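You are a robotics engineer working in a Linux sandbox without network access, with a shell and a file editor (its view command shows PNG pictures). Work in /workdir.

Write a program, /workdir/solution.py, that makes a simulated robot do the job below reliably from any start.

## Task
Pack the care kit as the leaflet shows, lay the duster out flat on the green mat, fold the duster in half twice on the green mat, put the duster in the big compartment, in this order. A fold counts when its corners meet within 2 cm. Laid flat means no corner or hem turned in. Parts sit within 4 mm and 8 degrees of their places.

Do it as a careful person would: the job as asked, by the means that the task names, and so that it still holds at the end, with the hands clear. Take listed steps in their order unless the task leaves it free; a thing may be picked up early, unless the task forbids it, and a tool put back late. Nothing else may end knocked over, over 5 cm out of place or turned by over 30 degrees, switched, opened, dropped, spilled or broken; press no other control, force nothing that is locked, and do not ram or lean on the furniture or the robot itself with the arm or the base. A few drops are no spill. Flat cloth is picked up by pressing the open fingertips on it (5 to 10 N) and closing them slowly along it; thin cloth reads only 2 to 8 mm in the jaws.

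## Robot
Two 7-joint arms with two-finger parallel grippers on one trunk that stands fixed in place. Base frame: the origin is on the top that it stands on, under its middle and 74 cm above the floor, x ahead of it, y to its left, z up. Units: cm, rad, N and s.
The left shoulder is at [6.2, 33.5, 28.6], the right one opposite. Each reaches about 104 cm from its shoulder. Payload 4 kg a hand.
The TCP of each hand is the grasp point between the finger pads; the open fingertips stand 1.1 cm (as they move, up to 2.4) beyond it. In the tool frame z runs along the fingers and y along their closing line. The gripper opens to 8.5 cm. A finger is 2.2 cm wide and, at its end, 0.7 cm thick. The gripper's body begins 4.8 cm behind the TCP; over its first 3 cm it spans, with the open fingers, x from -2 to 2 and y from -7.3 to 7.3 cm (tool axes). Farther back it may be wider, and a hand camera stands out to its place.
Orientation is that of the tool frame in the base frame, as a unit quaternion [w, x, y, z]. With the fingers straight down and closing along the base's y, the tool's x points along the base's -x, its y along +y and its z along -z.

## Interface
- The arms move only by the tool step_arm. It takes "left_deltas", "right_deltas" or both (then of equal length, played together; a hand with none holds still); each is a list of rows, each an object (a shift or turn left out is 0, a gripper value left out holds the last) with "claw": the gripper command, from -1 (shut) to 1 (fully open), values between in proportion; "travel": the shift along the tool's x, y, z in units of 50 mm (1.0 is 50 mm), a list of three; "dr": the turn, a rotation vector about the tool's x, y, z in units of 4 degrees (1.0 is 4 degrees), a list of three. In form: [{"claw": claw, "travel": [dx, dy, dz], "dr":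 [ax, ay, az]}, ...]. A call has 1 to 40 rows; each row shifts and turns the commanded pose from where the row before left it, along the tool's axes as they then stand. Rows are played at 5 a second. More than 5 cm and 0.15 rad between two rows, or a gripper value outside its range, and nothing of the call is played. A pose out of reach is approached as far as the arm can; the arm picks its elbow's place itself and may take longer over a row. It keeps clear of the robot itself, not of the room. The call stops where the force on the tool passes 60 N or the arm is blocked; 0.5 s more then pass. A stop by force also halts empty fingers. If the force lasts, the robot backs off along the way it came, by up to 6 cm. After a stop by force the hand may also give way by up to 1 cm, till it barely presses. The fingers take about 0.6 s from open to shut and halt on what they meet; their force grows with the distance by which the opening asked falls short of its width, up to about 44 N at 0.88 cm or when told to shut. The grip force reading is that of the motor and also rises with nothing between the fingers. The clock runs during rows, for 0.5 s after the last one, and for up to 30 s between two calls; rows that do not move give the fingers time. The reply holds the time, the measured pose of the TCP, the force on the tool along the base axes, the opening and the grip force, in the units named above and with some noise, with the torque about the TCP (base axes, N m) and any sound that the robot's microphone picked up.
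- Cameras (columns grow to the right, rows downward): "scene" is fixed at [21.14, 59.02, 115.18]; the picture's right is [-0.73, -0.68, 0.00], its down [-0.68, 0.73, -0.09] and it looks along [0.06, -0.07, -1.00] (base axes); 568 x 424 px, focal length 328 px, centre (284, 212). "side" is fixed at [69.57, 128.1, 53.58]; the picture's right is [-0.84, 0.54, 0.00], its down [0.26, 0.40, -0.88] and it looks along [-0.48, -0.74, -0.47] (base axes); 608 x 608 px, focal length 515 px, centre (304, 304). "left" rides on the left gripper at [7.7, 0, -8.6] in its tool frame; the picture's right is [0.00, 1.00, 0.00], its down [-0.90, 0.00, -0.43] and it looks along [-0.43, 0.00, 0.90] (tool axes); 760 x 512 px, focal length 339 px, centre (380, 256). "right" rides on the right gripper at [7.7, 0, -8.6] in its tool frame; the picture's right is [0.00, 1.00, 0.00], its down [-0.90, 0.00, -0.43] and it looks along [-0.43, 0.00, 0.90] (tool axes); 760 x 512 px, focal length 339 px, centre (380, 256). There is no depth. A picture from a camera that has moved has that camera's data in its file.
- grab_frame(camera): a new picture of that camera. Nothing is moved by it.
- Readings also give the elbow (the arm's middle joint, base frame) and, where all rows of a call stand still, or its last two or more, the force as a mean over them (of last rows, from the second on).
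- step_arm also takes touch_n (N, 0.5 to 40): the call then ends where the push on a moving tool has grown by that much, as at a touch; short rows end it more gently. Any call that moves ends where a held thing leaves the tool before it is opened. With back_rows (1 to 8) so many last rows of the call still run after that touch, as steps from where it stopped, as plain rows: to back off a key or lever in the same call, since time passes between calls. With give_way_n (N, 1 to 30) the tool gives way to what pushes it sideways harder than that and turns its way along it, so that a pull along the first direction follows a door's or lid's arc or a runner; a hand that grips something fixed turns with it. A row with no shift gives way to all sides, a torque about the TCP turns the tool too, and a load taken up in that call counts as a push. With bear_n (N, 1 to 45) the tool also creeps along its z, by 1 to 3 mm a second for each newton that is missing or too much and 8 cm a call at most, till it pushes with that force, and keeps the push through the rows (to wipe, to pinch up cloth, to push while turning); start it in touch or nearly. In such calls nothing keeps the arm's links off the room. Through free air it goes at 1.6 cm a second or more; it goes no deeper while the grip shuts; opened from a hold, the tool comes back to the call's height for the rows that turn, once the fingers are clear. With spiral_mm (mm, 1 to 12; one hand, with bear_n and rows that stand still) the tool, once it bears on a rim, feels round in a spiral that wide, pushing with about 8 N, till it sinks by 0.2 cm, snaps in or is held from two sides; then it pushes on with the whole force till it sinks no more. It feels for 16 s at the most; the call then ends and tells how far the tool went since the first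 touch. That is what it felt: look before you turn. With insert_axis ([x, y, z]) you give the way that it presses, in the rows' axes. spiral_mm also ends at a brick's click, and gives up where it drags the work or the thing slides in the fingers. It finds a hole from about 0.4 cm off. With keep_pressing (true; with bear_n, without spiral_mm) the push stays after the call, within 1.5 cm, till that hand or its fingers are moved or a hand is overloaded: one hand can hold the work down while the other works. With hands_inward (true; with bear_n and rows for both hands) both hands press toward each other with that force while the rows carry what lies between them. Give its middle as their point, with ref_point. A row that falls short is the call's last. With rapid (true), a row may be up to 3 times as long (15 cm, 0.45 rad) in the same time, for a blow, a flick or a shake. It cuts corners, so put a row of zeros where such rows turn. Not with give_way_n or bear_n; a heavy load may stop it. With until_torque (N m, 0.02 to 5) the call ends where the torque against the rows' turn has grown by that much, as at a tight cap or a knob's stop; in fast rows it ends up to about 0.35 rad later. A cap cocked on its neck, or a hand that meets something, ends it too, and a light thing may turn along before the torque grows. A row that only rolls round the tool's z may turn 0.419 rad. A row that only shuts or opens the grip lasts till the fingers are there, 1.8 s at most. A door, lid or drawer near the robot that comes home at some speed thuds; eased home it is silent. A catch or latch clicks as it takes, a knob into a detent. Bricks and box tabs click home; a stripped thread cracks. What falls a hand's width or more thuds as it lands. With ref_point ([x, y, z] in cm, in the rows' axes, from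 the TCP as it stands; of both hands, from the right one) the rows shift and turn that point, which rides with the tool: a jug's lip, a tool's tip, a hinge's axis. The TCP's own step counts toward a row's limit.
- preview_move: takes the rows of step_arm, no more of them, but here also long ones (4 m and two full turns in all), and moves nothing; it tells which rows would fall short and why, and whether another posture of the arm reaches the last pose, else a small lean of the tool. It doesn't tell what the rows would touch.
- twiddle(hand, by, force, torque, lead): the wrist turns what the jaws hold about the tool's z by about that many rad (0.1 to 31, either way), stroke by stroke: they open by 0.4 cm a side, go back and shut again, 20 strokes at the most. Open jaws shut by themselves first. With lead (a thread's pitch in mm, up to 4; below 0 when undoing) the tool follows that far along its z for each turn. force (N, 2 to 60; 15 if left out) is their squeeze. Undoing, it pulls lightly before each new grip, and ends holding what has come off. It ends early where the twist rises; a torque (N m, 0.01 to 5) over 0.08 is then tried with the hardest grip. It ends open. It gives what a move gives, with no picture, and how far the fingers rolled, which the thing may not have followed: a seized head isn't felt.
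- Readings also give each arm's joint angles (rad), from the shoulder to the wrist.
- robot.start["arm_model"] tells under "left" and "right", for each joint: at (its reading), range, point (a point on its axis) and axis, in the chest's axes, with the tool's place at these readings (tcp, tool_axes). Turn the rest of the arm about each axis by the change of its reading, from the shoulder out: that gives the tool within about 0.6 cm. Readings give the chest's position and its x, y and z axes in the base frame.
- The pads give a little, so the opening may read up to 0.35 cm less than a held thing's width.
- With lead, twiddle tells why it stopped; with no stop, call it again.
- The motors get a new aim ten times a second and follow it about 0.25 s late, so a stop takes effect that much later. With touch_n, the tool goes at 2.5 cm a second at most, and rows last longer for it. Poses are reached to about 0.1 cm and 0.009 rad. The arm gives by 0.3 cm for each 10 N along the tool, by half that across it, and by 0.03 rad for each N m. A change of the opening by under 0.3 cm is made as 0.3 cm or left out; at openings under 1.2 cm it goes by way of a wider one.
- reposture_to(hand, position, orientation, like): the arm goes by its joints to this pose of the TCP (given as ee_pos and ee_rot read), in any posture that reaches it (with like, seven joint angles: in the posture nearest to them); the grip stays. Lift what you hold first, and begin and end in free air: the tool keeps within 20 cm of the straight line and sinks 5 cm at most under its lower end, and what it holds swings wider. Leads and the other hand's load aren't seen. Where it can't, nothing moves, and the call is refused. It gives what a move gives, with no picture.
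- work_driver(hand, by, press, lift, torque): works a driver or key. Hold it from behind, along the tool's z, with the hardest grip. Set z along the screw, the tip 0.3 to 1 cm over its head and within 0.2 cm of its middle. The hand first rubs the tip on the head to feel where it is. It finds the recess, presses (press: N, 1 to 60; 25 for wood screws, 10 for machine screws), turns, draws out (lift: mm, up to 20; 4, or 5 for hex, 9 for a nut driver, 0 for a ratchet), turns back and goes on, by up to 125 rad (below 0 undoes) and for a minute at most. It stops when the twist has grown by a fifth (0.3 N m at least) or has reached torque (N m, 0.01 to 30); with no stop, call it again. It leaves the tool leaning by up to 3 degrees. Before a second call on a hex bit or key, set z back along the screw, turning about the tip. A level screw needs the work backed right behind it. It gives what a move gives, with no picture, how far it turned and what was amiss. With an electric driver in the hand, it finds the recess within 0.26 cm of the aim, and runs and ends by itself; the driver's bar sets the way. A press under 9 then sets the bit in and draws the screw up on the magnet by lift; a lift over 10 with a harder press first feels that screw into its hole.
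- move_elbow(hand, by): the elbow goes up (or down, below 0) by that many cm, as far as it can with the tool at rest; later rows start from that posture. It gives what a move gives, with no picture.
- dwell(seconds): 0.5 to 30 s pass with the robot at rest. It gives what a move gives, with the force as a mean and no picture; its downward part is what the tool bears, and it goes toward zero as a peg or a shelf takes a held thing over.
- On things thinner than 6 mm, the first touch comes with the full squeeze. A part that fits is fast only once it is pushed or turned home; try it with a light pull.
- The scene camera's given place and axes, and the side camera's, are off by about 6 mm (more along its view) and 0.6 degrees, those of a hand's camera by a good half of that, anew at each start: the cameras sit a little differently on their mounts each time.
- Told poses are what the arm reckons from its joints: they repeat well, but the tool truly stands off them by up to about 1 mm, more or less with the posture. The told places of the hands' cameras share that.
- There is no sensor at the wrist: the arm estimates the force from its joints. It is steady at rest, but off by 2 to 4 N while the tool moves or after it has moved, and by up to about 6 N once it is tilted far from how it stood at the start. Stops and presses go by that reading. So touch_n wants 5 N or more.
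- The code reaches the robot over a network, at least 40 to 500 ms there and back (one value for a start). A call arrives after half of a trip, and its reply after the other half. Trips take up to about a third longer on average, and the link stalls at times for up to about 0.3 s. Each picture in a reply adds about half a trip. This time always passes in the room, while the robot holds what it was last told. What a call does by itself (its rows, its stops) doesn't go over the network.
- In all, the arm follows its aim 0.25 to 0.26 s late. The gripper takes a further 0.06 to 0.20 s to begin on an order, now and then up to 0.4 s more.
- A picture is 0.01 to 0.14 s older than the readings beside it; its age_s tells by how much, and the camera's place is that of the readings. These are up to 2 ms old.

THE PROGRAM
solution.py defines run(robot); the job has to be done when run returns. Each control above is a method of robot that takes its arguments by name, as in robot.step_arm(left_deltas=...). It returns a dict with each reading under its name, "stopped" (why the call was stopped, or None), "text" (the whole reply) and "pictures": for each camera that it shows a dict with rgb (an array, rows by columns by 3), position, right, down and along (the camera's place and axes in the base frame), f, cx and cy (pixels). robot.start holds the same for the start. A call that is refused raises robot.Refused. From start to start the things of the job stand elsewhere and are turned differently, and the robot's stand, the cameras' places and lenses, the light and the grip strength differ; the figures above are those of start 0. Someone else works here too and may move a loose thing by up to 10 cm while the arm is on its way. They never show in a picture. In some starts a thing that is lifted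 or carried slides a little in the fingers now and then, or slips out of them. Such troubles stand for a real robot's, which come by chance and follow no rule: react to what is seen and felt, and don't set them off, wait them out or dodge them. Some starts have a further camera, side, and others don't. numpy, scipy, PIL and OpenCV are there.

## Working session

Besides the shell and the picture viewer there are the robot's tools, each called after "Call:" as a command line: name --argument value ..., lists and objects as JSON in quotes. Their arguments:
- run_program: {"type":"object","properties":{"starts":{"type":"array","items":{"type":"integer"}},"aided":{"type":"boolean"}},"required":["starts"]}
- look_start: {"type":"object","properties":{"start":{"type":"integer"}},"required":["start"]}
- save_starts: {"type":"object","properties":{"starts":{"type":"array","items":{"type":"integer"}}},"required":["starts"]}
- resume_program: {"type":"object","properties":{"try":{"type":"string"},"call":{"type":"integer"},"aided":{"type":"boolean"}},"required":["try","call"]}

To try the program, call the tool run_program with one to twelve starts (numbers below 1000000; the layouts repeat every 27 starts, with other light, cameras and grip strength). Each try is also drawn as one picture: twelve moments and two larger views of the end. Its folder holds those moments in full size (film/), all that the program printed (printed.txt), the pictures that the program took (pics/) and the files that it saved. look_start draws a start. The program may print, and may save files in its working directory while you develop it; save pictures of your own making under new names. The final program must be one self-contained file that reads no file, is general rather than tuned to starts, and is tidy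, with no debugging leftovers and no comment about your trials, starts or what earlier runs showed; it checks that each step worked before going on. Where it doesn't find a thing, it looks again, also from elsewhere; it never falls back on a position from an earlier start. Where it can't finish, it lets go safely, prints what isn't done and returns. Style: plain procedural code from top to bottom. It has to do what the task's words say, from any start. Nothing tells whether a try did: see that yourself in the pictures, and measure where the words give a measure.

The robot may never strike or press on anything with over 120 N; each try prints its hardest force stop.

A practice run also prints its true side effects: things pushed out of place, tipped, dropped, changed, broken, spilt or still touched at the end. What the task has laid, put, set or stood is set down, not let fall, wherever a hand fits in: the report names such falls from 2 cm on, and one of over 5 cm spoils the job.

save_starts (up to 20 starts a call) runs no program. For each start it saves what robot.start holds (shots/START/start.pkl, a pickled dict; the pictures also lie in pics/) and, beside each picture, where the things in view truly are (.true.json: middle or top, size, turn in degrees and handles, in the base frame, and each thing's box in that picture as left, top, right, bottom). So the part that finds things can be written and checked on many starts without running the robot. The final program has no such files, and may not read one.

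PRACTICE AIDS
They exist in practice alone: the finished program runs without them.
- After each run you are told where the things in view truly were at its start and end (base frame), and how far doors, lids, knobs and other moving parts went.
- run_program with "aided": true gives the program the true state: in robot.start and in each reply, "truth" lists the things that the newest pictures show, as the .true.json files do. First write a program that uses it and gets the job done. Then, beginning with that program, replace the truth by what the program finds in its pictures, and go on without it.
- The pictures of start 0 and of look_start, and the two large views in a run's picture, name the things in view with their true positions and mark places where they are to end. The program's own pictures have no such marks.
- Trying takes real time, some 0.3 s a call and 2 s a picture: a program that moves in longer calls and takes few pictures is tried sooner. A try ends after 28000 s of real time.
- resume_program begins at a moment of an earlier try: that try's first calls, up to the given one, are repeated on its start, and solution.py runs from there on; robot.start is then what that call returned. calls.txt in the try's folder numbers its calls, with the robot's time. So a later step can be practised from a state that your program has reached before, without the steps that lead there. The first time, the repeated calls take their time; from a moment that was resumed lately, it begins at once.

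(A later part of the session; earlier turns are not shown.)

```bash
cd /workdir && cat src/cloth.py
```

```text
# ---------------------------------------------------------------- seeing the duster
# An outline is a counter-clockwise ring of points, STEP apart. A tip is a convex corner of it.
SIDE, CELL, STEP = 29.8, 0.15, 0.25
SIGN = {"left": 1, "right": -1}


def across(v):
    return np.array([-v[1], v[0]])


def park(hand):
    fly(pose((32, -18), 22, -np.pi / 2) if hand == "right" else pose((32, 68), 28, -2.2), hand)


def overview(shift):
    """Two pictures from high over the table in front of the left arm, with the right arm out of the way."""
    park("right")
    views = []
    for spot, yaw in (((26, 18.5), -np.pi / 2), ((30, -20.5), -np.pi)):
        fly(pose(S["shoulder"]["left"][:2] + spot + shift, 35, yaw), gap=8.5)
        raise_elbows()
        views.append(picture())
    return views


def map_of(views, colour, corner, size, z):
    """The cells of the plane at height z that have the colour in every view that shows them."""
    return np.fmin.reduce([from_above(view, mask_of(view, colour), corner, size, z, CELL) for view in views]) > 0.5


def largest_patch(mask):
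    rings = cv2.findContours(np.uint8(mask), cv2.RETR_EXTERNAL, cv2.CHAIN_APPROX_NONE)[0]
    return max(rings, key=cv2.contourArea, default=np.zeros((1, 1, 2), np.int32))[:, 0, ::-1]


def find_mat():
    """Finds the middle of the green mat and the table's front edge."""
    for shift in ((0, 0), (7, 0), (4, 10)):
        views, corner = overview(shift), S["shoulder"]["left"][:2] - (20, 40)
        green, pale = [map_of(views, colour, corner, (90, 90), 0.1) for colour in ("mat", "table")]
        ring = largest_patch(cv2.morphologyEx(np.uint8(green), cv2.MORPH_OPEN, np.ones((9, 9))))
        low, high = ring.min(0), ring.max(0)
        beyond = pale[high[0] + 6:, low[1]:high[1] + 1].mean(1) < 0.5
        if np.all(np.abs((high - low) * CELL - 2 * MAT_HALF) < 2) and beyond.any():
            S["mat"], S["edge"] = corner + CELL * (low + high) / 2, corner[0] + CELL * (high[0] + 6 + beyond.argmax())
            log("MAT", S["mat"], S["edge"], truth("green mat") and truth("green mat")["top"])  # DEV
            return
    raise Unfinished("the green mat was not found")


def outline_in(views, z):
    """The outline of the duster at the height z, on the table or in the big compartment, or None."""
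    corner = np.array([0, S["mat"][1] - 56])
    size = (S["edge"] + 5, S["case"][1, 3] + CASE_SIZE[1] / 2 - corner[1])
    brown, orange, bright = [map_of(views, colour, corner, size, z) for colour in ("brown", "orange", "bright")]
    cells = corner + CELL * np.dstack(np.indices(brown.shape))
    x, y = np.moveaxis((cells - S["case"][:2, 3]) @ S["case"][:2, :2], -1, 0)
    by_case = orange & ((x > DIVIDER_X) | (y < -CASE_SIZE[1] / 2))
    mask = np.where(y > -CASE_SIZE[1] / 2 - 0.6, by_case, np.where(cells[..., 0] < S["edge"] - 0.4, brown, bright | orange))
    ring = corner + CELL * largest_patch(cv2.morphologyEx(np.uint8(mask), cv2.MORPH_OPEN, np.ones((3, 3))))
    if abs(area(ring)) < 40:
        return None
    ring = ndimage.gaussian_filter1d(ring[::int(np.sign(area(ring)))], 1.5, axis=0, mode="wrap")
    run = np.r_[0, np.cumsum(np.linalg.norm(np.diff(ring, axis=0), axis=1))]
    return np.column_stack([np.interp(np.arange(0, run[-1], STEP), run, c) for c in ring.T])


def area(ring):
    return cv2.contourArea(ring.astype(np.float32), oriented=True)


def tips_on(ring):
    """The outline's tips, each with its index, point, angle, way into the cloth and the ways of its two sides."""
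    def arm(sign, near, far):
        ways = np.roll(ring, -sign * far, 0) - np.roll(ring, -sign * near, 0)
        return np.arctan2(ways[:, 1], ways[:, 0])

    sharp = (arm(-1, 0, 10) - arm(1, 0, 10)) % (2 * np.pi)
    ahead, behind = arm(1, 3, 18), arm(-1, 3, 18)
    angle = (behind - ahead + 0.5) % (2 * np.pi) - 0.5
    peaks = np.flatnonzero((sharp == ndimage.minimum_filter1d(sharp, 21, mode="wrap")) & (sharp < 2.5))
    return [dict(k=k, at=ring[k], angle=angle[k], way=heading(ahead[k] + angle[k] / 2), ahead=heading(ahead[k]), behind=heading(behind[k]))
            for k in peaks]


def bow(ring, a, b):
    """How far the outline strays from the straight line on its way from one tip to another."""
    between = np.roll(ring, -a["k"], 0)[:(b["k"] - a["k"]) % len(ring) + 1]
    return np.abs((between - a["at"]) @ across(unit(b["at"] - a["at"]))).max()


def look_at_compartment():
    views = [view_from(compartment() + shift, 24, yaw) for shift, yaw in (((0, 3), -np.pi / 2), ((-2, -6), -np.pi))]
    case_in(views)
    return views


def look_at_duster(z, in_case):
    """The duster's outline at the height z. Looks from elsewhere while it is not seen."""
    for attempt, shift in enumerate(((0, 0), (7, 0), (4, 10), (4, -8))):
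        views = (look_at_compartment() if in_case or attempt else []) + overview(shift)
        S["last views"] = views[-2:]  # DEV
        ring = outline_in(views, z)
        if ring is not None:
            return ring
    raise Unfinished("the duster was not found")


def box_of(ring):
    """The corners of the four-sided figure that fits the outline's sides, counter-clockwise from the near right one."""
    corners = cv2.boxPoints(cv2.minAreaRect(ring.astype(np.float32))).astype(float)
    corners = corners[np.argsort(bearing((corners - corners.mean(0)).T))]
    for _ in range(2):
        lines = []
        for a, b in zip(corners, np.roll(corners, -1, 0)):
            along, off = (ring - a) @ (b - a) / np.sum((b - a) ** 2), (ring - a) @ across(unit(b - a))
            side = ring[(np.abs(along - 0.5) < 0.4) & (np.abs(off) < 4)]
            line = cv2.fitLine(np.float32(side if len(side) > 9 else [a, b]), cv2.DIST_HUBER, 0.2, 0.01, 0.01).ravel()
            lines.append(np.r_[across(line[:2]), across(line[:2]) @ line[2:]])
        corners = np.array([np.linalg.lstsq(np.array([p, q])[:, :2], [p[2], q[2]], rcond=None)[0] for p, q in zip(np.roll(lines, 1, 0), lines)])
    return corners


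def has_shape(ring, size, short, over, blunt):
    """Whether the outline is a rectangle of this size along x and y, with its sides short or over and its corners blunt by no more."""
    corners = box_of(ring)
    off = np.linalg.norm(np.roll(corners, -1, 0) - corners, axis=1) - np.tile(size, 2)
    log("shape?", size, area(ring) / np.prod(size), area(ring) / area(corners), off, distance.cdist(corners, ring).min(1))  # DEV
    return -short < off.min() and off.max() < over and distance.cdist(corners, ring).min(1).max() < blunt and area(ring) > 0.96 * area(corners)


def compartment():
    return carried(S["case"], np.r_[COMPARTMENT, 0])[:2]


def put_in(ring):
    return np.abs((ring - compartment()) @ S["case"][:2, :2]).max() < 9.4


# ---------------------------------------------------------------- handling the duster

def surface(point):
    return MAT_Z if np.all(np.abs(point - S["mat"]) < MAT_HALF) else ground_at(np.r_[point, 0])


def upright_at(point, z, yaw):
    return pose(point, z + TIP, yaw)


def low_pose(hand, point, z, yaw, beside, slack):
    """The easiest pose with both shut fingertips at the point and the height z, within about the slack of the yaw; its cost first."""
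    swing, lean = [a.ravel() for a in np.meshgrid(np.linspace(-1.2, 1.2, 17), np.linspace(-0.75, 0.75, 21))]
    way = heading(yaw + swing).T
    back = TIP * np.sin(lean) - np.clip(lean * 2, -0.5, 0.5)
    poses = np.column_stack([point - way * back[:, None], z + TIP * np.cos(lean) + 1.1 * np.abs(np.sin(lean)), yaw + swing, way * lean[:, None]])
    cost = 3 * strain(hand, poses, beside) + 3 * np.abs(lean) + 0.5 * np.abs(swing) + 4 * np.maximum(0, np.abs(swing) - slack)
    return cost.min(), poses[cost.argmin()]


def tipped(point, z, yaw, lean):
    """The pose with the shut fingertips at the point and the height z."""
    p = pose((0, 0), 0, yaw, lean)
    p[:3] = np.r_[point, z] - tips_of(p)
    return p


def scooping(point, z, yaw, lean, gap):
    """The pose, leaned along the closing line, with the lower fingertip at the point and the height z."""
    p = pose(point, z, yaw, lean)
    R = axes(p)
    p[:3] += gap / 2 * R[:, 1] * np.sign(R[2, 1]) - fingertips(gap) * R[:, 2]
    return p


def held():
    return [hand for hand in HANDS if 0.12 < opening(hand) < 2]


def come_down(poses, gap):
    """Brings the hands over the poses and down to them. Tells whether they got there."""
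    for hand in sorted(poses):
        fly(raised(poses[hand], 10), hand, gap=gap)
    raise_elbows()
    return all(move({h: [raised(p, z) for z in heights] for h, p in poses.items()}) for heights in ((10, 5), (3, 1.5, 0.6, 0)))


def pinch(poses, gap):
    """Presses the open fingertips on the cloth, shuts them at the poses and lifts a little. Returns the hands that hold cloth."""
    gaps = gap * np.r_[1, np.linspace(1, 0, 7), 0, 0]
    paths = {h: [p + np.r_[(TIP - fingertips(g)) * axes(p)[:, 2], 0, 0, 0] for g in gaps] for h, p in poses.items()}
    if not come_down({h: raised(path[0], 0.2) for h, path in paths.items()}, gap):
        return []
    if not move(paths, gap=gaps, bear_n=7):
        grip(poses, 0)
    log("pinched", {h: (opening(h), force(h)[2], measured(h)[2] - poses[h][2]) for h in poses})  # DEV
    move({h: [raised(p, 2.5)] for h, p in poses.items()}, step=1)
    S["aim"].update({h: measured(h) for h in poses})
    rel("lifted")  # DEV
    return held()


def let_go(hands, gap=3.0, sweeps=None):
    """Opens the fingers, sweeps the loose flap outward with them, draws them off along themselves and lifts the hands."""
    grip(hands, gap)
    if sweeps:
        move({h: [shifted(S["aim"][h], sweeps[h])] for h in hands}, step=1)
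    back = {h: S["aim"][h] - np.r_[4 * axes(S["aim"][h])[:, 2], 0, 0, 0] for h in hands}
    glide({h: [p, raised(p, 6)] for h, p in back.items()}, step=2.5)


def set_down(hands):
    """Lowers what the hands still hold, over the table, and lets go."""
    if held():
        spots = {h: np.minimum(tips_of(S["aim"][h])[:2], (S["edge"] - 8, np.inf)) for h in held()}
        glide({h: [upright_at(spots[h], z, S["aim"][h][3]) for z in (tips_of(S["aim"][h])[2], surface(spots[h]) + 1.5)] for h in spots}, step=3)
    let_go(hands)


def span_now():
    return tips_of(S["aim"]["left"])[:2] - tips_of(S["aim"]["right"])[:2]


def stretch(most):
    """Moves the hands apart until the cloth between them is taut, by so much at most. Returns a span that leaves it a little slack."""
    before = span_now()  # DEV
    move({h: [shifted(S["aim"][h], (0, SIGN[h] * most / 2))] for h in HANDS}, step=0.4, touch_n=6)
    log("stretched", np.linalg.norm(before), np.linalg.norm(span_now()), {h: (force(h), opening(h)) for h in HANDS}, S["reply"]["stopped"])  # DEV
    return np.linalg.norm(span_now()) - 1


# ---------------------------------------------------------------- opening the duster out
# What trails last when hanging cloth is drawn onto the table is a corner. With one corner held and any other spot, it is the next corner.

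def easy_yaw(yaw):
    return np.clip(yaw, -4.0, -0.6)


def trail(hand):
    """Lets the duster hang from one hand and draws it down along the table, toward that hand's side."""
    let_go([other(hand)])
    park(other(hand))
    now, way = S["aim"][hand], ((-19, 38), (-16, 32), (-5, 17), (14, 3), (20, 1.5))
    path = [upright_at((S["edge"] - 16, S["mat"][1] - 14 + SIGN[hand] * y), z, easy_yaw(now[3])) for y, z in way]
    glide({hand: [upright_at(np.minimum(now[:2], (S["edge"] - 8, np.inf)), max(now[2], 24), now[3])] + path}, step=3.5)
    dus("trailed")  # DEV


def spread():
    """Lets the duster hang taut between the hands and draws it over the table's front edge toward the robot. Tells whether both held on."""
    line, middle = span_now(), np.mean([tips_of(S["aim"][h])[:2] for h in HANDS], axis=0)
    span, turn, edge = np.linalg.norm(line), wrap(np.pi / 2 - bearing(line)), S["edge"]
    hang, yaws = np.array([edge - 9, S["mat"][1] - 13]), {h: (S["aim"][h][3], easy_yaw(S["aim"][h][3] + turn)) for h in HANDS}
    if not glide({h: [upright_at(middle + t * (hang - middle) + SIGN[h] * span / 2 * heading(bearing(line) + t * turn), z, np.interp(t, (0, 1), yaws[h]))
                      for t, z in ((0, 12), (0.25, 22), (0.5, 28), (0.75, 31), (1, 32))] for h in HANDS}):
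        return False
    span = stretch(38 - span)
    dus("hanging")  # DEV
    right = np.array([max(14, edge - 29.5), min(S["mat"][1] + 1 - span, 21)])
    ends, way = {"right": right, "left": right + (0, span)}, ((edge - 9, 32), (edge + 2, 32), (edge + 1, 20), (edge - 9, 9), (22, 3))
    last = {"left": raised(S["aim"]["left"], 99)}
    for hand in ("right", "left"):
        last[hand] = low_pose(hand, ends[hand], 1.5, yaws[hand][1], raised(last[other(hand)], 6), 0.6)[1]
    return len(held()) == 2 and glide({h: [upright_at((x, ends[h][1]), z, last[h][3]) for x, z in way] + [last[h]] for h in HANDS}, step=3)


def pinch_point(ring, tip, side):
    """A point beside one side of the tip, deep enough to keep the pinch's crease away from a corner, and off the table's edge."""
    points = tip["at"] + 6 * heading(bearing(side) + np.linspace(0.5, 1.3, 9) * wrap(bearing(tip["way"]) - bearing(side))).T
    point = max(points, key=lambda point: min(2.1, cv2.pointPolygonTest(np.float32(ring), tuple(point), True)))
    return np.minimum(point, (S["edge"] - 3.5, np.inf))


def plan_pinch(hand, ring, trailing, misses):
    """The pose for pinching behind a tip that is sharp, easy to reach and far along the trailing way; or None.

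    The pinch is on the tip's side that does not lead to the other hand, so that the cloth will hang at its full width.
    """
    beside, best = S["aim"][other(hand)], (np.inf, None)
    for tip, name in itertools.product(tips_on(ring), ("ahead", "behind")):
        point = pinch_point(ring, tip, tip[name]) + np.random.uniform(-0.7, 0.7, 2) * min(misses, 1)
        line = SIGN[hand] * (point - tips_of(beside)[:2]) if held() else np.array([0, 20])
        turn, inward = wrap(np.pi / 2 - bearing(line)), tip[name] @ unit(tips_of(beside)[:2] - tip["at"])
        for yaw in wrap(bearing(tip[name]) - np.pi / 2, np.pi) + np.arange(-2, 2) * np.pi:
            hard, p = low_pose(hand, point, surface(point), yaw, beside, 0.3)
            cost = (0.5 * hard + abs(easy_yaw(p[3] + turn) - p[3] - turn) + 3 * max(tip["angle"], 1.4) - tip["at"] @ trailing
                    + (max(0, np.linalg.norm(line) - 27) + 5 * inward) * trailing[0])
            if cost < best[0] and abs(turn) < 2.3 and np.linalg.norm(line) > 12 and strain(hand, p[None], beside)[0] < 1:
                best = cost, p
                S["chosen"] = {hand: tip}; S["spot"] = p  # DEV
    return best[1]


def look_beside(hand):
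    """The free hand lets go and looks, while the other one holds on. Returns the outline, or None."""
    let_go([hand])
    if not fly(pose((33, S["mat"][1] + 10), 35, -np.pi / 2) if hand == "left" else pose((38, S["mat"][1] - 23), 35, -np.pi), hand, gap=8.5):
        return None
    raise_elbows()
    views = [picture(hand)]
    S["last views"] = views * 2  # DEV
    return outline_in(views, 0.4)


def open_out(ring):
    """Hand over hand: one hand keeps its hold while the other takes the corner that trails, until a whole hem lies on the far side."""
    hand, trailing, misses, spreads = "left", np.zeros(2), 0, 0
    for _ in range(14):
        p = plan_pinch(hand, ring, trailing, misses) if spreads < 3 else None
        show(hand if p is not None else "none", ring, tips_on(ring), S.get("chosen"))  # DEV
        if p is not None:
            misses = 0 if hand in pinch({hand: p}, 4 + 0.7 * min(misses, 3)) else misses + 1
        if len(held()) == 2 and spread():
            trailing, spreads = np.array([1, 0]), spreads + 1
            hand = hand if opening(hand) > max(0.38, opening(other(hand))) else other(hand)
        elif not held() or p is None and not spreads or misses > 3:
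            break
        elif p is None or not misses:
            hand = other(held()[0])
            trailing, misses, spreads = np.array([0, SIGN[hand]]), 0, 0
            trail(other(hand))
        ring = look_beside(hand)
        seen(ring, 0, False)  # DEV
        if ring is None or far_hem(ring, 0):
            break
    set_down(HANDS)


# ---------------------------------------------------------------- laying the duster flat
# A pinch creases the cloth, and a creased corner stays turned in. So the corners are slid over the table's edge and taken by their faces.

def far_hem(ring, slack):
    """The tips at the ends of a whole hem on the duster's far side, for each hand; or None. Slack, from 0 to 1, makes the test milder."""
    for a, b in itertools.permutations(tips_on(ring), 2):
        line = b["at"] - a["at"]
        square = all(1.2 - 0.1 * slack < tip["angle"] < 1.85 + 0.15 * slack for tip in (a, b))
        whole = 25.3 - 0.8 * slack < np.linalg.norm(line) < 31.5 and bow(ring, a, b) < 3.3 + 0.7 * slack
        if square and whole and unit(line)[1] > 0.75 - 0.05 * slack and area(ring) > 0.42 * SIDE ** 2:
            S["chosen"] = {"right": a, "left": b}  # DEV
            return {"right": a, "left": b}
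    return None


def slide(starts, goals, turns):
    """Both hands press on the duster at their starts and slide it to their goals, each turning by so much."""
    shares = np.r_[0, 0, 0, np.linspace(0, 1, 2 + int(max(np.linalg.norm(goals[h] - starts[h]) for h in HANDS) / 0.8))]
    spots = {h: starts[h] + shares[:, None] * (goals[h] - starts[h]) for h in HANDS}
    marks = [both_eased({h: upright_at(spots[h][k], surface(spots[h][k]) + 0.3, (t - 1) * turns[h] - np.pi / 2) for h in HANDS})
             for k, t in enumerate(shares)]
    if come_down(marks[0], 0):
        move({h: [mark[h] for mark in marks] for h in HANDS}, step=1.2, bear_n=8)
    dus("slid")  # DEV
    glide({h: [raised(S["aim"][h], 9)] for h in HANDS}, step=3)


def slide_hem(hem, beyond):
    """Slides the hem's corners to so far beyond the table's front edge and draws it straight."""
    starts = {h: tip["at"] + 6.4 * tip["way"] for h, tip in hem.items()}
    y = np.clip(np.mean(list(starts.values()), axis=0)[1], 30, 38)
    slide(starts, {h: np.array([S["edge"] + beyond - 4.5, y + 10.1 * SIGN[h]]) for h in HANDS},
          {h: np.clip(wrap(bearing((-1, -SIGN[h])) - bearing(hem[h]["way"])), -0.9, 0.9) for h in HANDS})


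def at_edge(hand, y, z, gap):
    """The pose that points along the table's front edge, with the lower fingertip just off it at this y and z."""
    back = SIGN[hand] * (np.pi / 2 - 0.25)
    return scooping((S["edge"] + 1.7, y), z, back - np.pi / 2, -1.05 * heading(back), gap)


def take_corners(ring, width):
    """Each hand comes from its side and shuts on the corner that hangs over the table's edge. Tells whether both hold."""
    rim = ring[np.abs(ring[:, 0] - S["edge"] + 0.5) < 1, 1]
    log("rim", rim.min(initial=99), rim.max(initial=0))  # DEV
    if not len(rim) or not 0.8 < np.ptp(rim) / width < 1.15:
        return False
    sides, gaps = {"right": rim.min(), "left": rim.max()}, np.r_[np.linspace(8.5, 0, 10), 0, 0]
    outside = {h: at_edge(h, sides[h] + 2.5 * SIGN[h], -5, 8.5) for h in HANDS}
    for hand in HANDS:
        fly(raised(outside[hand], 14), hand, gap=8.5)
    raise_elbows()
    if move({h: [outside[h], shifted(outside[h], (0, -4.3 * SIGN[h]))] for h in HANDS}, step=1.5):
        move({h: [at_edge(h, sides[h] - 1.8 * SIGN[h], 0.2 - 5.2 * gap / 8.5, gap) for gap in gaps] for h in HANDS}, gap=gaps)
    rel("corners")  # DEV
    if len(held()) < 2:
        let_go(HANDS)
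    return len(held()) == 2


def rolled(hand, point, z, roll, lean):
    """The pose of a hand that holds a corner from its side, turned over by the share roll, from 0 to 1."""
    return tipped(point, z, (SIGN[hand] * (0.5 - roll) - 0.5) * np.pi, (0, -SIGN[hand] * lean))


def turn_over():
    """Lifts the duster by its far corners, lets it hang and draws it over the table's edge onto the mat. Tells whether both held on."""
    move({h: [raised(S["aim"][h], 4)] for h in HANDS}, step=1.5)
    span, edge, y = stretch(6), S["edge"], min(S["mat"][1] - 2.5, 44.5)

    def at(hand, x, y, z, roll, lean):
        return rolled(hand, (x, y + SIGN[hand] * span / 2), z, roll, lean)

    ends = np.array(list(itertools.product(np.arange(12, 20, 0.5), (0.9, 1.0, 1.08))))
    end, lean = ends[np.argmin(strain("right", np.array([at("right", x, y, 1.8, 0.95, lean) for x, lean in ends]), S["aim"]["left"]))]
    way = [(edge - 1, tips_of(S["aim"]["left"])[1] - span / 2, 12, 0.2, 1), (edge - 4, y, 24, 0.4, 0.95), (edge - 4, y, 32, 0.5, 0.9),
           (edge + 3, y, 31, 0.5, 0.9), (edge + 1, y, 20, 0.5, 0.9), (edge - 9, y, 9, 0.7, 0.8)]
    paths = {h: [at(h, *mark) for mark in way + [(end + 9, y, 4, 0.9, lean), (end, y, 1.8, 0.95, lean)]] for h, lean in zip(HANDS, (0.3, lean))}
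    return len(held()) == 2 and glide(paths, step=3)


def lay_flat(hem):
    """Lays the duster out by its far hem. What hangs over the table's edge cannot be seen, so it is drawn back first."""
    for _ in range(3):
        if hem and max(tip["at"][0] for tip in hem.values()) > S["edge"] - 0.7:
            slide_hem(hem, -6)
            hem = far_hem(look_at_duster(0.3, False), 1)
        elif hem:
            slide_hem(hem, 2.5)
            ring = look_at_duster(0.2, False)
            show("slid", ring, tips_on(ring))  # DEV
            if take_corners(ring, SIDE):
                if not turn_over() and held():
                    trail(held()[0])
                dus("laid")  # DEV
                let_go(HANDS, 2.5)
            return


def off_mat(corners):
    """The shift that brings the flat duster onto the mat, as far as the left arm's column allows."""
    low, high = corners.min(0), corners.max(0)
    least = np.maximum(S["mat"] - MAT_HALF, (S["shoulder"]["left"][0] + 5.3, 0))
    return np.maximum(least - low, np.minimum(0, S["mat"] + MAT_HALF - high))


def slide_onto_mat(corners):
    """Slides the flat duster by two spots behind its near hem."""
    line = unit(corners[3] - corners[0])
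    start = (corners[0] + corners[3]) / 2 - 7 * across(line)
    goal = corners.mean(0) + off_mat(corners.mean(0) + SIDE / 2 * np.array([(-1, -1), (1, 1)])) + (7 - SIDE / 2, 0)
    slide({h: start + 9 * SIGN[h] * line for h in HANDS}, {h: goal + (0, 9 * SIGN[h]) for h in HANDS},
          dict.fromkeys(HANDS, np.pi / 2 - bearing(line)))


# ---------------------------------------------------------------- folding

def side_tip(corners, k):
    """The middle of the side that follows the corner k, and the way into the cloth from there."""
    a, b = corners[k], corners[(k + 1) % 4]
    return (a + b) / 2, across(unit(b - a))


def first_fold(corners):
    """Both hands lift the duster by the ends of its middle line and lay the two hanging halves down together on the mat.

    Then they turn the strip, closed side to the right, and lay it with one end over the table's edge, ready for the second fold.
    """
    right, left = [far + unit(near - far) * (SIDE + np.linalg.norm(near - far)) / 4 for near, far in (corners[:2], corners[:1:-1])]
    way, half, gap = unit(left - right), np.linalg.norm(left - right) / 2 - 1.4, 5.0
    drop = (SIDE - gap) / 2
    poses = {"left": low_pose("left", left - 1.4 * way, MAT_Z, bearing(-way) - np.pi, S["aim"]["right"], 0)[1]}
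    poses["right"] = low_pose("right", right + 1.4 * way, MAT_Z, bearing(-way), poses["left"], 0)[1]

    def lay(hand, hems, turn, forward):
        line, yaw = SIGN[hand] * half * heading(np.pi / 2 + turn), turn - np.pi * (1 + SIGN[hand] / 2)
        marks = (-3, drop + 3, 0), (-1, drop - 1, 0.1), (0.45 * drop, 0.62 * drop, 0.3), (0.8 * drop, 0.25 * drop + 0.5, 0.5), (drop, 1.3, 0.6)
        return [tipped(hems + line + x * forward, z, yaw, -lean * forward) for x, z, lean in marks]

    on_mat, by_edge = S["mat"] + (2.3, -2), np.array([S["edge"] + 2.7 - SIDE / 2, S["mat"][1] - 1.5])
    paths = {}
    for hand in HANDS:
        first = lay(hand, on_mat, 0, np.array([1, 0]))
        turning = [lay(hand, on_mat + t * (by_edge - on_mat), t * np.pi / 2, heading(-t * np.pi / 2))[0] for t in (0, 0.25, 0.5, 0.75)]
        paths[hand] = [raised(poses[hand], drop + 3)] + first, first[-2:0:-1] + turning + lay(hand, by_edge, np.pi / 2, np.array([0, -1]))
    if len(pinch(poses, gap)) == 2 and all(glide({h: paths[h][k] for h in HANDS}, step=2.5) for k in (0, 1)):
        dus("laid")  # DEV
        let_go(HANDS, 2.5, {h: (0, -2) for h in HANDS})
    else:
        set_down(HANDS)


def second_fold(ring):
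    """Both hands take the strip's end that hangs over the table's edge, and turn it over onto the near end."""
    corners = box_of(ring)
    along = unit(corners[1] - corners[0])
    if not take_corners(ring, SIDE / 2):
        return
    paths = {}
    for hand in HANDS:
        start = tips_of(S["aim"][hand])[:2]
        shift = (SIDE - 2 * (start - corners[0]) @ along) * along
        paths[hand] = [rolled(hand, start + t * shift, z, roll, 1.05) for t, z, roll in
                       ((0, 3, 0.1), (0.15, 7, 0.25), (0.4, 9.5, 0.45), (0.65, 8.5, 0.65), (0.87, 5, 0.82), (1, 2, 0.93))]
    if glide(paths, step=2):
        dus("held")  # DEV
        let_go(HANDS, 2.2)
    else:
        set_down(HANDS)


def put_away(corners, spine):
    """The left hand grips the standing loop of the last fold, on the side that faces about toward the angle spine.

    It draws the duster over the wall into the big compartment. Returns the angle toward which that side then faces.
    """
    start, way = min((side_tip(corners, k) for k in range(4)), key=lambda side: side[1] @ heading(spine))
    spine, point, middle, gaps = bearing(-way), start + 0.8 * way, compartment(), 3.5 * np.r_[1, np.linspace(1, 0, 8), 0, 0]

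    def at(spot, lean, gap):
        return scooping(spot, surface(start) + 0.7 * np.sin(lean) + 0.05, spine - np.pi / 2, lean * way, gap)

    lean = max((0.8, 0.6, 0.4, 0.2), key=lambda lean: min(0.2, room_for(at(start - 1.5 * way, lean, gaps[0]), gaps[0], obstacles(None))))
    marks = [(point - 0.5 * way, surface(start) + 2.3, 0), (point - 1.5 * way + (0, 3), 3.8, 0.3), (point - 0.5 * way + (0, 8), 4.8, 0.7)]
    marks = [mark for k, mark in enumerate(marks) if k == 0 or mark[0][1] < middle[1] - 8]
    marks += [(middle + (0, y), z, 1) for y, z in ((-19, 6), (-6, 6), (1, 4.5)) if middle[1] + y > marks[-1][0][1] + 2] + [(middle + (0, 5.7), 2.3, 1)]
    turns = [spine + t * (np.pi / 2 - spine) for _, _, t in marks]
    path = [tipped(spot, z, turn - np.pi / 2, -min(lean, 0.8 - 0.3 * t) * heading(turn)) for (spot, z, t), turn in zip(marks, turns)]
    if come_down({"left": at(start - 1.5 * way, lean, gaps[0])}, gaps[0]) and move({"left": [at(point, lean, gaps[0])]}, step=0.5):
        move({"left": [at(point, lean, gap) for gap in gaps]}, gap=gaps)
        dus("scooped"); rel("scooped")  # DEV
    if held() and glide({"left": path}, step=1.8):
        dus("put")  # DEV
        let_go(["left"], 2.4)
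    else:
        set_down(["left"])
    return S["aim"]["left"][3] + np.pi / 2


def duster_job():
    """Takes the next step that the duster's look calls for, until it lies folded twice in the big compartment."""
    folds, spine, taken, steps = 0, 0, False, []
    while steps.count(open_out) < 10:
        ring = look_at_duster(0.4 + 0.3 * folds, taken)
        corners = box_of(ring)
        seen(ring, folds, taken)  # DEV
        tried = steps[::-1].index(open_out) if open_out in steps else len(steps)
        tries = collections.Counter(steps[len(steps) - tried:])
        flat, off = has_shape(ring, (SIDE, SIDE), 1.5, 1.2, 1.1), np.abs(off_mat(corners)).max()
        packet = folds == 2 and has_shape(ring, (SIDE / 2, SIDE / 2), 2.5, 1.3, 2)
        if packet and put_in(ring):
            show("done", ring)  # DEV
            return
        if packet and tries[put_away] < 4:
            show("put", ring)  # DEV
            look_at_compartment()
            spine, taken, step = put_away(corners, spine), True, put_away
        elif folds and has_shape(ring, (SIDE, SIDE / 2), 2.5, 1.0, 2) and tries[second_fold] < 3:
            show("fold2", ring)  # DEV
            second_fold(ring)
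            folds, spine, step = 2, 0, second_fold
        elif flat and (off < 1.5 or tries[slide_onto_mat] > 1 and off < 4) and tries[first_fold] < 3:
            show("fold1", ring)  # DEV
            first_fold(corners)
            folds, step = 1, first_fold
        elif flat and off < 6 and tries[slide_onto_mat] < 2:
            show("slide", ring)  # DEV
            slide_onto_mat(corners)
            step = slide_onto_mat
        elif far_hem(ring, 1) and tries[lay_flat] < (3 if area(ring) > 0.7 * SIDE ** 2 else not folds):
            show("hem", ring, tips_on(ring), S["chosen"])  # DEV
            lay_flat(far_hem(ring, 1))
            folds, taken, step = 0, False, lay_flat
        else:
            open_out(ring)
            folds, taken, step = 0, False, open_out
        steps.append(step)
    raise Unfinished("the duster is not folded twice and in the big compartment")
```

```bash
cd /workdir && cat src/main.py src/see.py
```

```text
# ---------------------------------------------------------------- the job

def give_up():
    """Sets down what the hands hold, over the mat where that is known, and lifts them clear."""
    for hand in HANDS:
        if 0.12 < opening(hand) < 5 and S["reply"][hand + "_gripper_force"] > 5:
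            now = S["aim"][hand]
            spot = work_spot() if hand == "left" and "mat" in S else now[:2]
            fly(pose(spot, max(now[2], CLEAR_Z + 2.5), now[3]), hand)
            move({hand: [raised(S["aim"][hand], TIP + 0.5 - S["aim"][hand][2])]}, step=0.5, touch_n=6)
        grip([hand], min(8.5, opening(hand) + 2))
        glide({hand: [raised(S["aim"][hand], max(0, 20 - S["aim"][hand][2]))]})


def run(robot):
    robot = Counted(robot)  # DEV
    begin(robot)
    S.update(parts={}, packed=[])
    S["limit"] = LIMIT  # DEV
    undone = ["packing the kit", "laying out, folding and putting away the duster", "the last check of the kit"]
    try:
        park("right")
        note_parts(find_case())
        find_mat()
        for step in (pack_kit, duster_job, pack_kit):
            step()
            log("STEP DONE", step.__name__)  # DEV
            undone.pop(0)
        print("Done: the kit is packed, and the duster lies folded twice in the big compartment.")
    except (Unfinished, robot.Refused) as trouble:
        print(f"Stopped, as {trouble}. Not done: {'; '.join(undone)}.")
        with contextlib.suppress(robot.Refused):
            give_up()
# ---------------------------------------------------------------- pictures
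# A colour is a range of hue in degrees, one of saturation and one of brightness, with the bare table as white.
COLOURS = {"blue": (200, 245, 0.38, 1, 0.08, 9), "purple": (252, 310, 0.28, 1, 0.1, 9), "red": (-20, 12, 0.5, 1, 0.15, 9),
           "green": (98, 130, 0.33, 1, 0.2, 9), "lemon": (41, 98, 0.4, 1, 0.1, 9), "black": (170, 460, 0, 0.45, 0, 0.33),
           "bore": (0, 360, 0, 0.4, 0, 0.6), "steel": (170, 460, 0, 0.33, 0, 0.72), "mat": (115, 170, 0.25, 1, 0.08, 0.75),
           "table": (0, 360, 0, 0.25, 0.45, 9), "brown": (12, 52, 0.33, 1, 0.12, 9), "orange": (18, 48, 0.65, 1, 0.3, 9),
           "bright": (12, 52, 0.27, 1, 0.75, 9)}


def picture(hand="left"):
    shot = S["robot"].grab_frame(camera=hand)["pictures"][hand]
    keep(shot, hand)  # DEV
    S["last view"] = prepared(shot, hand, tool_place(measured(hand)), opening(hand))  # DEV
    return prepared(shot, hand, tool_place(measured(hand)), opening(hand))


def prepared(shot, camera, tool, gap):
    """A view: the picture with the bare table as white and the fingers blanked out, and its camera's place and axes."""
    rgb = shot["rgb"].astype(np.float32)
    if camera not in S["white"]:
        px = rgb[::4, ::4].reshape(-1, 3) + 1
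        pale = px[(px[:, 2] > 0.6 * px[:, 0]) & (px[:, 1] < 1.1 * px[:, 0]) & (px[:, 2] < 1.05 * px[:, 0])]
        S["white"][camera] = np.median(pale[pale.sum(1) > 0.7 * np.percentile(pale.sum(1), 95)], axis=0)
    img = rgb / S["white"][camera]
    told = np.array(shot["position"], float), np.column_stack([shot["right"], shot["down"], shot["along"]])
    view = dict(img=img, hsv=cv2.cvtColor(cv2.GaussianBlur(img, (0, 0), 0.7), cv2.COLOR_RGB2HSV), masks={}, told=told,
                f=shot["f"], centre=np.array([shot["cx"], shot["cy"]]) - 0.5)
    view = mounted(view, S["mount"].get(camera, np.zeros(6)))
    half, tip = gap / 2, fingertips(gap)
    finger = [(1.2, half, tip - 0.1), (1.2, half + 0.9, tip - 0.1), (1.2, half + 1.9, tip - 1.6), (1.2, half + 1.9, tip - 4), (1.2, half, tip - 4.3)]
    knuckle = [(1.5, half + 0.2, tip - 4.1), (1.5, half + 3.3, tip - 4.7), (1.5, half / 2 + 5.5, -5.6), (1.5, half / 2 + 0.3, -6)]
    for spots, side in itertools.product((finger, knuckle), (-1, 1)):
        uv = project(view, carried(tool, [(x * face, y * side, z) for x, y, z in spots for face in (-1, 1)]))
        cv2.fillConvexPoly(img, cv2.convexHull(np.int32(uv)), (np.nan,) * 3)
    return view


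def mounted(view, error):
    """The view with its camera shifted and turned on its mount by the six numbers of error."""
    at, R = view["told"]
    return dict(view, at=at + R @ error[:3], R=R @ rot(error[3:]))


def mask_of(view, colour):
    if colour not in view["masks"]:
        low, high, pale, rich, dark, bright = COLOURS[colour]
        hue, saturation, value = np.moveaxis(view["hsv"], -1, 0)
        inside = ((hue - low) % 360 <= high - low) & (saturation >= pale) & (saturation <= rich) & (value >= dark) & (value < bright)
        view["masks"][colour] = inside + 0 * view["img"][..., 0]
    return view["masks"][colour]


def project(view, points):
    d = (np.asarray(points, float) - view["at"]) @ view["R"]
    return view["centre"] + view["f"] * d[..., :2] / np.maximum(d[..., 2:], 1e-3)


def on_plane(view, uv, z):
    d = (np.asarray(uv, float) - view["centre"]) / view["f"]
    ray = np.concatenate([d, np.ones_like(d[..., :1])], -1) @ view["R"].T
    return view["at"] + ray * ((z - view["at"][2]) / ray[..., 2:])


def sample(img, uv):
    """Bilinear values at the pixel places; nan outside of the picture."""
    uv = np.asarray(uv, np.float32)
    flat = uv.reshape(-1, uv.shape[-2], 2)
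    out = cv2.remap(img, flat[..., 0], flat[..., 1], cv2.INTER_LINEAR, borderValue=(np.nan,) * 3)
    return out.reshape(uv.shape[:-1] + img.shape[2:])


def from_above(view, img, corner, size, z, cell):
    """An image of the view as a map of the plane at height z: rows run along x, columns along y."""
    x, y = np.meshgrid(*[corner[k] + cell * np.arange(int(size[k] / cell)) for k in (0, 1)], indexing="ij")
    return sample(img, project(view, np.dstack([x, y, np.full_like(x, z)])))


def edges_near(view, uv, normal, reach, colour=None):
    """The best edge within reach along each outward normal: where the colour ends or, with none, where a pocket's rim is."""
    steps = np.arange(-reach - 2, reach + 2.1, 0.5)
    line = uv[:, None] + steps[:, None] * normal[:, None]
    img = sample(view["img"], line)
    rise = img[:, 6:-2] - img[:, 2:-6]
    if colour is None:
        strength = rise[..., 0] - 2 * np.maximum(0, img[:, 8:, 2] - 0.75 * img[:, 8:, 0])
    elif colour == "bore":
        strength = rise[..., 2] * (img[:, :-8, 2] < 0.6)
    else:
        mask = sample(mask_of(view, colour), line)
        strength = np.linalg.norm(rise, axis=2) * mask[:, :-8] * (1 - mask[:, 8:])
    strength = np.nan_to_num(strength)
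    k = 1 + np.argmax(strength[:, 1:-1], axis=1)
    before, peak, after = [strength[np.arange(len(uv)), k + d] for d in (-1, 0, 1)]
    shift = steps[k + 4] + 0.25 * np.clip((after - before) / np.maximum(2 * peak - before - after, 1e-6), -1, 1)
    return uv + shift[:, None] * normal, peak > 0.08


def edge_fit(outlines, pixels, start, spread, reaches):
    """Varies the numbers, about as far as their spread allows, until a model's outlines lie on the pictures' edges.

    outlines(numbers) lists (view, model points, their outward normals in the picture, colour), and
    pixels(numbers, view, points) projects such points. Returns the numbers and the share of the outlines that was matched.
    """
    numbers = start = np.array(start, float)
    for reach in reaches:
        found, total = [], 0
        for view, points, normal, colour in outlines(numbers):
            uv = pixels(numbers, view, points)
            edge, good = edges_near(view, uv, normal, reach, colour)
            found.append((view, points[good], normal[good], edge[good]))
            total += np.sum(np.isfinite(sample(view["img"], uv)[:, 0]))

        def misfit(scaled):
            return np.concatenate([np.sum((pixels(start + scaled * spread, v, p) - e) * n, axis=1) for v, p, n, e in found] + [scaled])

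        fit = optimize.least_squares(misfit, (numbers - start) / spread, loss="soft_l1", f_scale=0.5, max_nfev=8)
        numbers = start + fit.x * spread
    return numbers, np.sum(np.abs(fit.fun[:-len(start)]) < 1.2) / max(total, 20)
```

```bash
cd /workdir && cat src/kit.py
```

```text
# ---------------------------------------------------------------- the case and the parts
# A place is a 4 x 4 matrix. The case's x runs from the tray to the big compartment; a part's origin is the middle of its foot.
# A size is (length, width) for a rectangle and (diameter,) for a circle. A solid is (colour, middle, size, foot z, top z).
# A hold is the point between the fingertips, the hand's yaw on the part, the part's width there and the least height of the tips
# in the case. A part fits its pocket in so many ways, with this turn; a round one has none. Its rests are how it can lie.
CASE_SIZE, RIM_Z, TRAY_Z, FLOOR_Z, DIVIDER_X = np.array([33.0, 20.0]), 2.6, 1.8, 0.6, -3.25
COMPARTMENT = np.array([6.5, 0.0])
RESTS = {"upright": (0, 0, 0), "toppled": (0, np.pi / 2, 0), "on its side": (np.pi / 2, 0, 0), "flipped": (np.pi, 0, 0)}
ROUND = dict(turn=0, ways=0, rests=("upright", "toppled"))
PARTS = {
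    "fret eraser": dict(pocket=(-6.95, -2.05), hole=(4.55, 2.55), height=2.8, turn=0, ways=2, rests=("upright", "toppled", "on its side"),
                        holds=[((0, 0, 1.4), 0, 2.4, 2.0), ((0, 0, 1.65), np.pi / 2, 4.4, 2.7)],
                        solids=[("green", (0, 0), (4.32, 2.32), 0.06, 2.74)]),
    "string winder": dict(pocket=(-6.55, 5.35), hole=(4.95, 6.95), height=2.2, turn=-np.pi / 2, ways=1, patch=(1.3, -0.85),
                          rests=("upright", "on its side", "flipped"),
                          holds=[((1.89, -1.4, 1.0), 0, 1.9, 2.0), ((1.57, -1.4, 1.0), np.pi / 2, 3.6, 2.0)],
                          entry=[(0.3, 1.7, -0.12), (0.3, 0.75, -0.12), (-0.1, 0.72, -0.12), (-0.05, 0.3, -0.06)],
                          solids=[("blue", (1.89, -1.4), (2.86, 1.79), 0.18, 2.1), ("blue", (0.17, 0.03), (0.72, 4.24), 0.27, 2.1),
                                  ("black", (-1.79, 1.53), (2.89, 1.44), 0.31, 1.99)]),
    "steel slide": dict(ROUND, pocket=(-6.95, -7.05), hole=(2.55,), height=5.5, holds=[((0, 0, 3.0), 0, 2.4, 2.7)],
                        solids=[("bore", (0, 0), (1.88,), 5.5, 5.5), (None, (0, 0), (2.4,), 0, 5.5)], lying=[("steel", (0, 0), (2.0,), 0, 5.5)]),
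    "pick tin": dict(ROUND, pocket=(-12.95, 6.45), hole=(4.75,), height=3.0, holds=[((0, 0, 1.7), 0, 4.65, 2.7)],
                     rests=("upright", "toppled", "flipped"), solids=[("red", (0, 0), (4.6,), 2.15, 2.97), (None, (0, 0), (4.5,), 0, 2.15)]),
    "cleaner bottle": dict(ROUND, pocket=(-12.95, -7.15), hole=(3.35,), height=8.5, holds=[((0, 0, 3.7), 0, 3.2, 2.7)],
                           solids=[("blue", (0, 0), (1.86,), 7.05, 8.45), ("blue", (0, 0), (3.2,), 1.6, 5.4),
                                   (None, (0, 0), (3.1,), 5.6, 6.2), (None, (0, 0), (3.1,), 0, 1.6)]),
    "lemon oil bottle": dict(ROUND, pocket=(-12.95, -2.75), hole=(2.75,), height=7.5, holds=[((0, 0, 2.9), 0, 2.6, 2.7)],
                             solids=[("lemon", (0, 0), (2.56,), 0.08, 5.2), (None, (0, 0), (2.1,), 5.3, 5.9), ("black", (0, 0), (1.8,), 6.0, 7.45)]),
    "string wax stick": dict(ROUND, pocket=(-12.95, 1.35), hole=(2.15,), height=6.4, holds=[((0, 0, 3.5), 0, 2.0, 2.7)],
                             solids=[("purple", (0, 0), (1.93,), 0.08, 6.34)]),
}


def border(middle, size, z, count=24):
    """Points around a circle or a rectangle at the height z, counter-clockwise."""
    around = heading(np.pi / 4 + np.arange(count) * 2 * np.pi / count).T
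    if len(size) == 2:
        around /= np.abs(around).max(1, keepdims=True)
    return np.c_[middle + around * size / 2, np.full(count, z)]


def corners_of(solid, sunk=0):
    _, middle, size, foot, top = solid
    return np.vstack([border(middle, size, z, 24 if len(size) == 1 else 4) for z in (max(foot, sunk), top)])


def outward(along):
    """Normals of an outline that runs clockwise on the screen."""
    return along[:, ::-1] * [1, -1] / (np.linalg.norm(along, axis=1, keepdims=True) + 1e-9)


def fit_case(views, case, calibrate=False):
    """Fits the pockets' rims: the case's place, the left camera's error and the share that was matched."""
    rims = [border(part["pocket"], part["hole"], TRAY_Z, 32) for part in PARTS.values()]
    points = np.vstack([(r + np.roll(r, 1, 0)) / 2 for r in rims])
    along = np.vstack([np.roll(r, 1, 0) - r for r in rims])

    def pixels(numbers, view, points):
        return project(mounted(view, numbers[3:]) if calibrate else view, carried(flat_place(numbers, 0, numbers[2]), points))

    def outlines(numbers):
        return [(v, points, outward(pixels(numbers, v, points + along / 10) - pixels(numbers, v, points)), None) for v in views]

    start = np.r_[case[:2, 3], bearing(case[:, 0]), [0] * 6 * calibrate]
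    spread = np.r_[1, 1, 0.02, [0.4, 0.4, 0.4, 0.007, 0.007, 0.007] * calibrate]
    numbers, share = edge_fit(outlines, pixels, start, spread, (14, 7, 4, 2) if calibrate else (8, 3, 2))
    return flat_place(numbers, 0, numbers[2]), numbers[3:], share


def search_case(view):
    """The rough place of the case, from the pattern of the tray's pockets, or None."""
    cell, corner = 0.3, view["at"][:2] - 45
    cork = np.nan_to_num(from_above(view, view["img"][..., 0] - view["img"][..., 2], corner, (90, 90), TRAY_Z, cell))
    middle = np.mean([p["pocket"] for p in PARTS.values()], axis=0)
    best = (0.45, None)
    for yaw in np.radians(np.arange(0, 360, 4)):
        pattern, used = np.ones((81, 81), np.float32), np.zeros((81, 81), np.float32)
        shapes = [(used, 1, (-9.6, 0), (12.4, 18.6))] + [(pattern, 0, p["pocket"], p["hole"]) for p in PARTS.values()]
        for canvas, value, at, size in shapes:
            ring = carried(flat_place((0, 0), 0, yaw), border(at - middle, size, 0))
            cv2.fillPoly(canvas, [np.int32(ring[:, 1::-1] / cell + 40.5)], value)
        pattern = (pattern - pattern[used > 0].mean()) * used
        match = cv2.matchTemplate(cork, pattern / np.sum(pattern ** 2), cv2.TM_CCORR) / 0.2
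        if match.max() > best[0]:
            spot = corner + cell * (np.array(np.unravel_index(match.argmax(), match.shape)) + 40)
            best = match.max(), flat_place(spot, 0, yaw) @ flat_place(-middle, 0, 0)
    S["match"] = best[0]  # DEV
    return best[1]


def pocket_place(name):
    return S["case"] @ flat_place(PARTS[name]["pocket"], FLOOR_Z, PARTS[name]["turn"])


def upright(place):
    return place[2, 2] > 0.85


def solids_of(name, standing):
    """The part's solids; the slide, a mirror, looks different when it lies."""
    return PARTS[name]["solids"] if standing else PARTS[name].get("lying", PARTS[name]["solids"])


def lowest(name, place):
    return min(carried(place, corners_of(solid))[:, 2].min() for solid in PARTS[name]["solids"])


def silhouettes(name, place, views):
    """For each view and coloured solid of the part: points of its free outline, their normals in the picture and its colour."""
    solids, out = solids_of(name, upright(place)), []
    sunk = TRAY_Z - place[2, 3] if "case" in S and np.linalg.norm((place - pocket_place(name))[:3, 3]) < 0.8 else 0
    corners = [corners_of(solid, sunk) for solid in solids]
    for view in views:
        flat = [project(view, carried(place, c)).astype(np.float32) for c in corners]
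        hulls = [cv2.convexHull(uv, returnPoints=False).ravel() for uv in flat]
        for i, (colour, _, _, _, top) in enumerate(solids):
            if colour is None:
                continue
            hull = np.r_[hulls[i], hulls[i][0]]
            sides = np.diff(flat[i][hull], axis=0)
            run = np.r_[0, np.cumsum(np.linalg.norm(sides, axis=1) + 1e-6)]
            at = (np.arange(32) + 0.5) * run[-1] / 32
            points = np.column_stack([np.interp(at, run, c) for c in corners[i][hull].T])
            normal = outward(sides[np.searchsorted(run, at) - 1])
            outside = project(view, carried(place, points)) + 1.5 * normal
            free = np.ones(32, bool)
            for k, solid in enumerate(solids):
                if k != i and (solid[4] > top or solid[0] == colour and solid[4] == top or not upright(place)):
                    ring = flat[k][hulls[k]]
                    free &= np.any(np.sum((outside[:, None] - ring) * outward(np.roll(ring, -1, 0) - ring), axis=2) > 0, axis=1)
            if free.any():
                out.append((view, points[free], normal[free], colour))
    return out


def fit_part(name, place, views, spread, reach=10):
    """Fits the part's outline, shifting and turning it along the base's axes by about the spread: its place and the matched share."""
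    def moved(numbers):
        change = place_of(numbers)
        change[:3, 3] += place[:3, 3] - change[:3, :3] @ place[:3, 3]
        return change @ place

    numbers, share = edge_fit(lambda n: silhouettes(name, moved(n), views), lambda n, view, points: project(view, carried(moved(n), points)),
                              np.zeros(6), np.maximum(spread, 1e-4), (reach, 4, 2))
    return moved(numbers), share


def likeness(name, place, views, slack=0.2):
    """How well the part's colours fill its outlines at this place and stop there, from -1 to 1."""
    marks = [[]]
    for view, points, normal, colour in silhouettes(name, place, views):
        uv = project(view, carried(place, points))
        margin = max(3.2, slack * view["f"] / np.linalg.norm(place[:3, 3] - view["at"]))
        if colour == "bore":
            inner, ring, outer = [sample(view["img"], uv + k * margin * normal)[:, 2] for k in (-1, 0.5, 1.5)]
            marks.append(np.clip(3 - 4 * inner / (np.fmax(ring, outer) + 1e-3), 0, 1) * np.clip(ring * 5, 0, 1))
        else:
            marks.append(sample(mask_of(view, colour), uv - margin * normal) - sample(mask_of(view, colour), uv + margin * normal))
    marks = np.concatenate(marks)
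    return np.nansum(marks) / (np.isfinite(marks).sum() + 8)


def patches_of(solid, view):
    """The middles of the patches in the view that have the solid's colour and about its size."""
    colour, _, size, foot, top = solid
    _, _, boxes, centres = cv2.connectedComponentsWithStats(np.uint8(mask_of(view, colour) > 0))
    spots = on_plane(view, centres[1:], (foot + top) / 2) - view["at"]
    seen = boxes[1:, 4] * (spots @ view["R"][:, 2] / view["f"]) ** 2 / (size[0] * size[-1])
    return centres[1:][(seen > 0.3) & (seen < 8) & (np.linalg.norm(spots, axis=1) < 70)]


def crossings(patches):
    """The points over the table at which the lines of sight to patches in different views meet."""
    heights, points = np.arange(0.5, 9.5, 0.25)[:, None], []
    for (one, uv), (another, other_uv) in itertools.combinations(patches, 2):
        if one is not another:
            rays = on_plane(one, uv, heights), on_plane(another, other_uv, heights)
            gaps = np.linalg.norm(rays[0] - rays[1], axis=1)
            point = np.mean(rays, axis=0)[gaps.argmin()]
            if gaps.min() < 1.2 and all(np.linalg.norm(point - known) > 0.6 for known in points):
                points.append(point)
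    return points


def middle_of(name, place):
    return carried(place, (0, 0, PARTS[name]["height"] / 2))


def search_part(name, views, fallen):
    """The part's place, or None. It is taken to stand on the table unless it may have fallen."""
    part, best = PARTS[name], (0.4, None)
    taken = [middle_of(n, place) for n, place in S["parts"].items() if n != name]
    for rest in (None,) + (part["rests"] if fallen else ()):
        solid = solids_of(name, rest in (None, "upright"))[0]
        level = (solid[3] + solid[4]) / 2
        patches = [(view, uv) for view in views for uv in patches_of(solid, view)]
        points = crossings(patches) if rest else [on_plane(view, uv, level) for view, uv in patches]
        yaws = np.arange(0, 2 * np.pi, np.pi / 12) if part["ways"] or rest == "toppled" else [0]
        lie = place_of([0, 0, 0, *RESTS[rest or "upright"]]) @ flat_place(np.negative(part.get("patch", (0, 0))), -level, 0)
        seeds = [flat_place(point, point[2], yaw) @ lie for point in points for yaw in yaws]
        seeds = [s for s in seeds if lowest(name, s) < 4 and all(np.linalg.norm(middle_of(name, s) - spot) > 1.7 for spot in taken)]
        spread = [1, 1, 1, 0.2, 0.2, 0.3] if rest else [1, 1, 0, 0, 0, 0.3 * bool(part["ways"])]
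        for seed in sorted(seeds, key=lambda seed: -likeness(name, seed, views, 0.4))[:5]:
            place = fit_part(name, seed, views, spread, 14)[0]
            mark = likeness(name, place, views) - {None: 0, "upright": 0.05}.get(rest, 0.08)
            log("cand", name, rest, mark, off_truth(name, place)) if fallen else None  # DEV
            if mark > best[0] and -0.8 < lowest(name, place) < 4:
                best = mark, place
    S["share"] = best[0]  # DEV
    return best[1]
```

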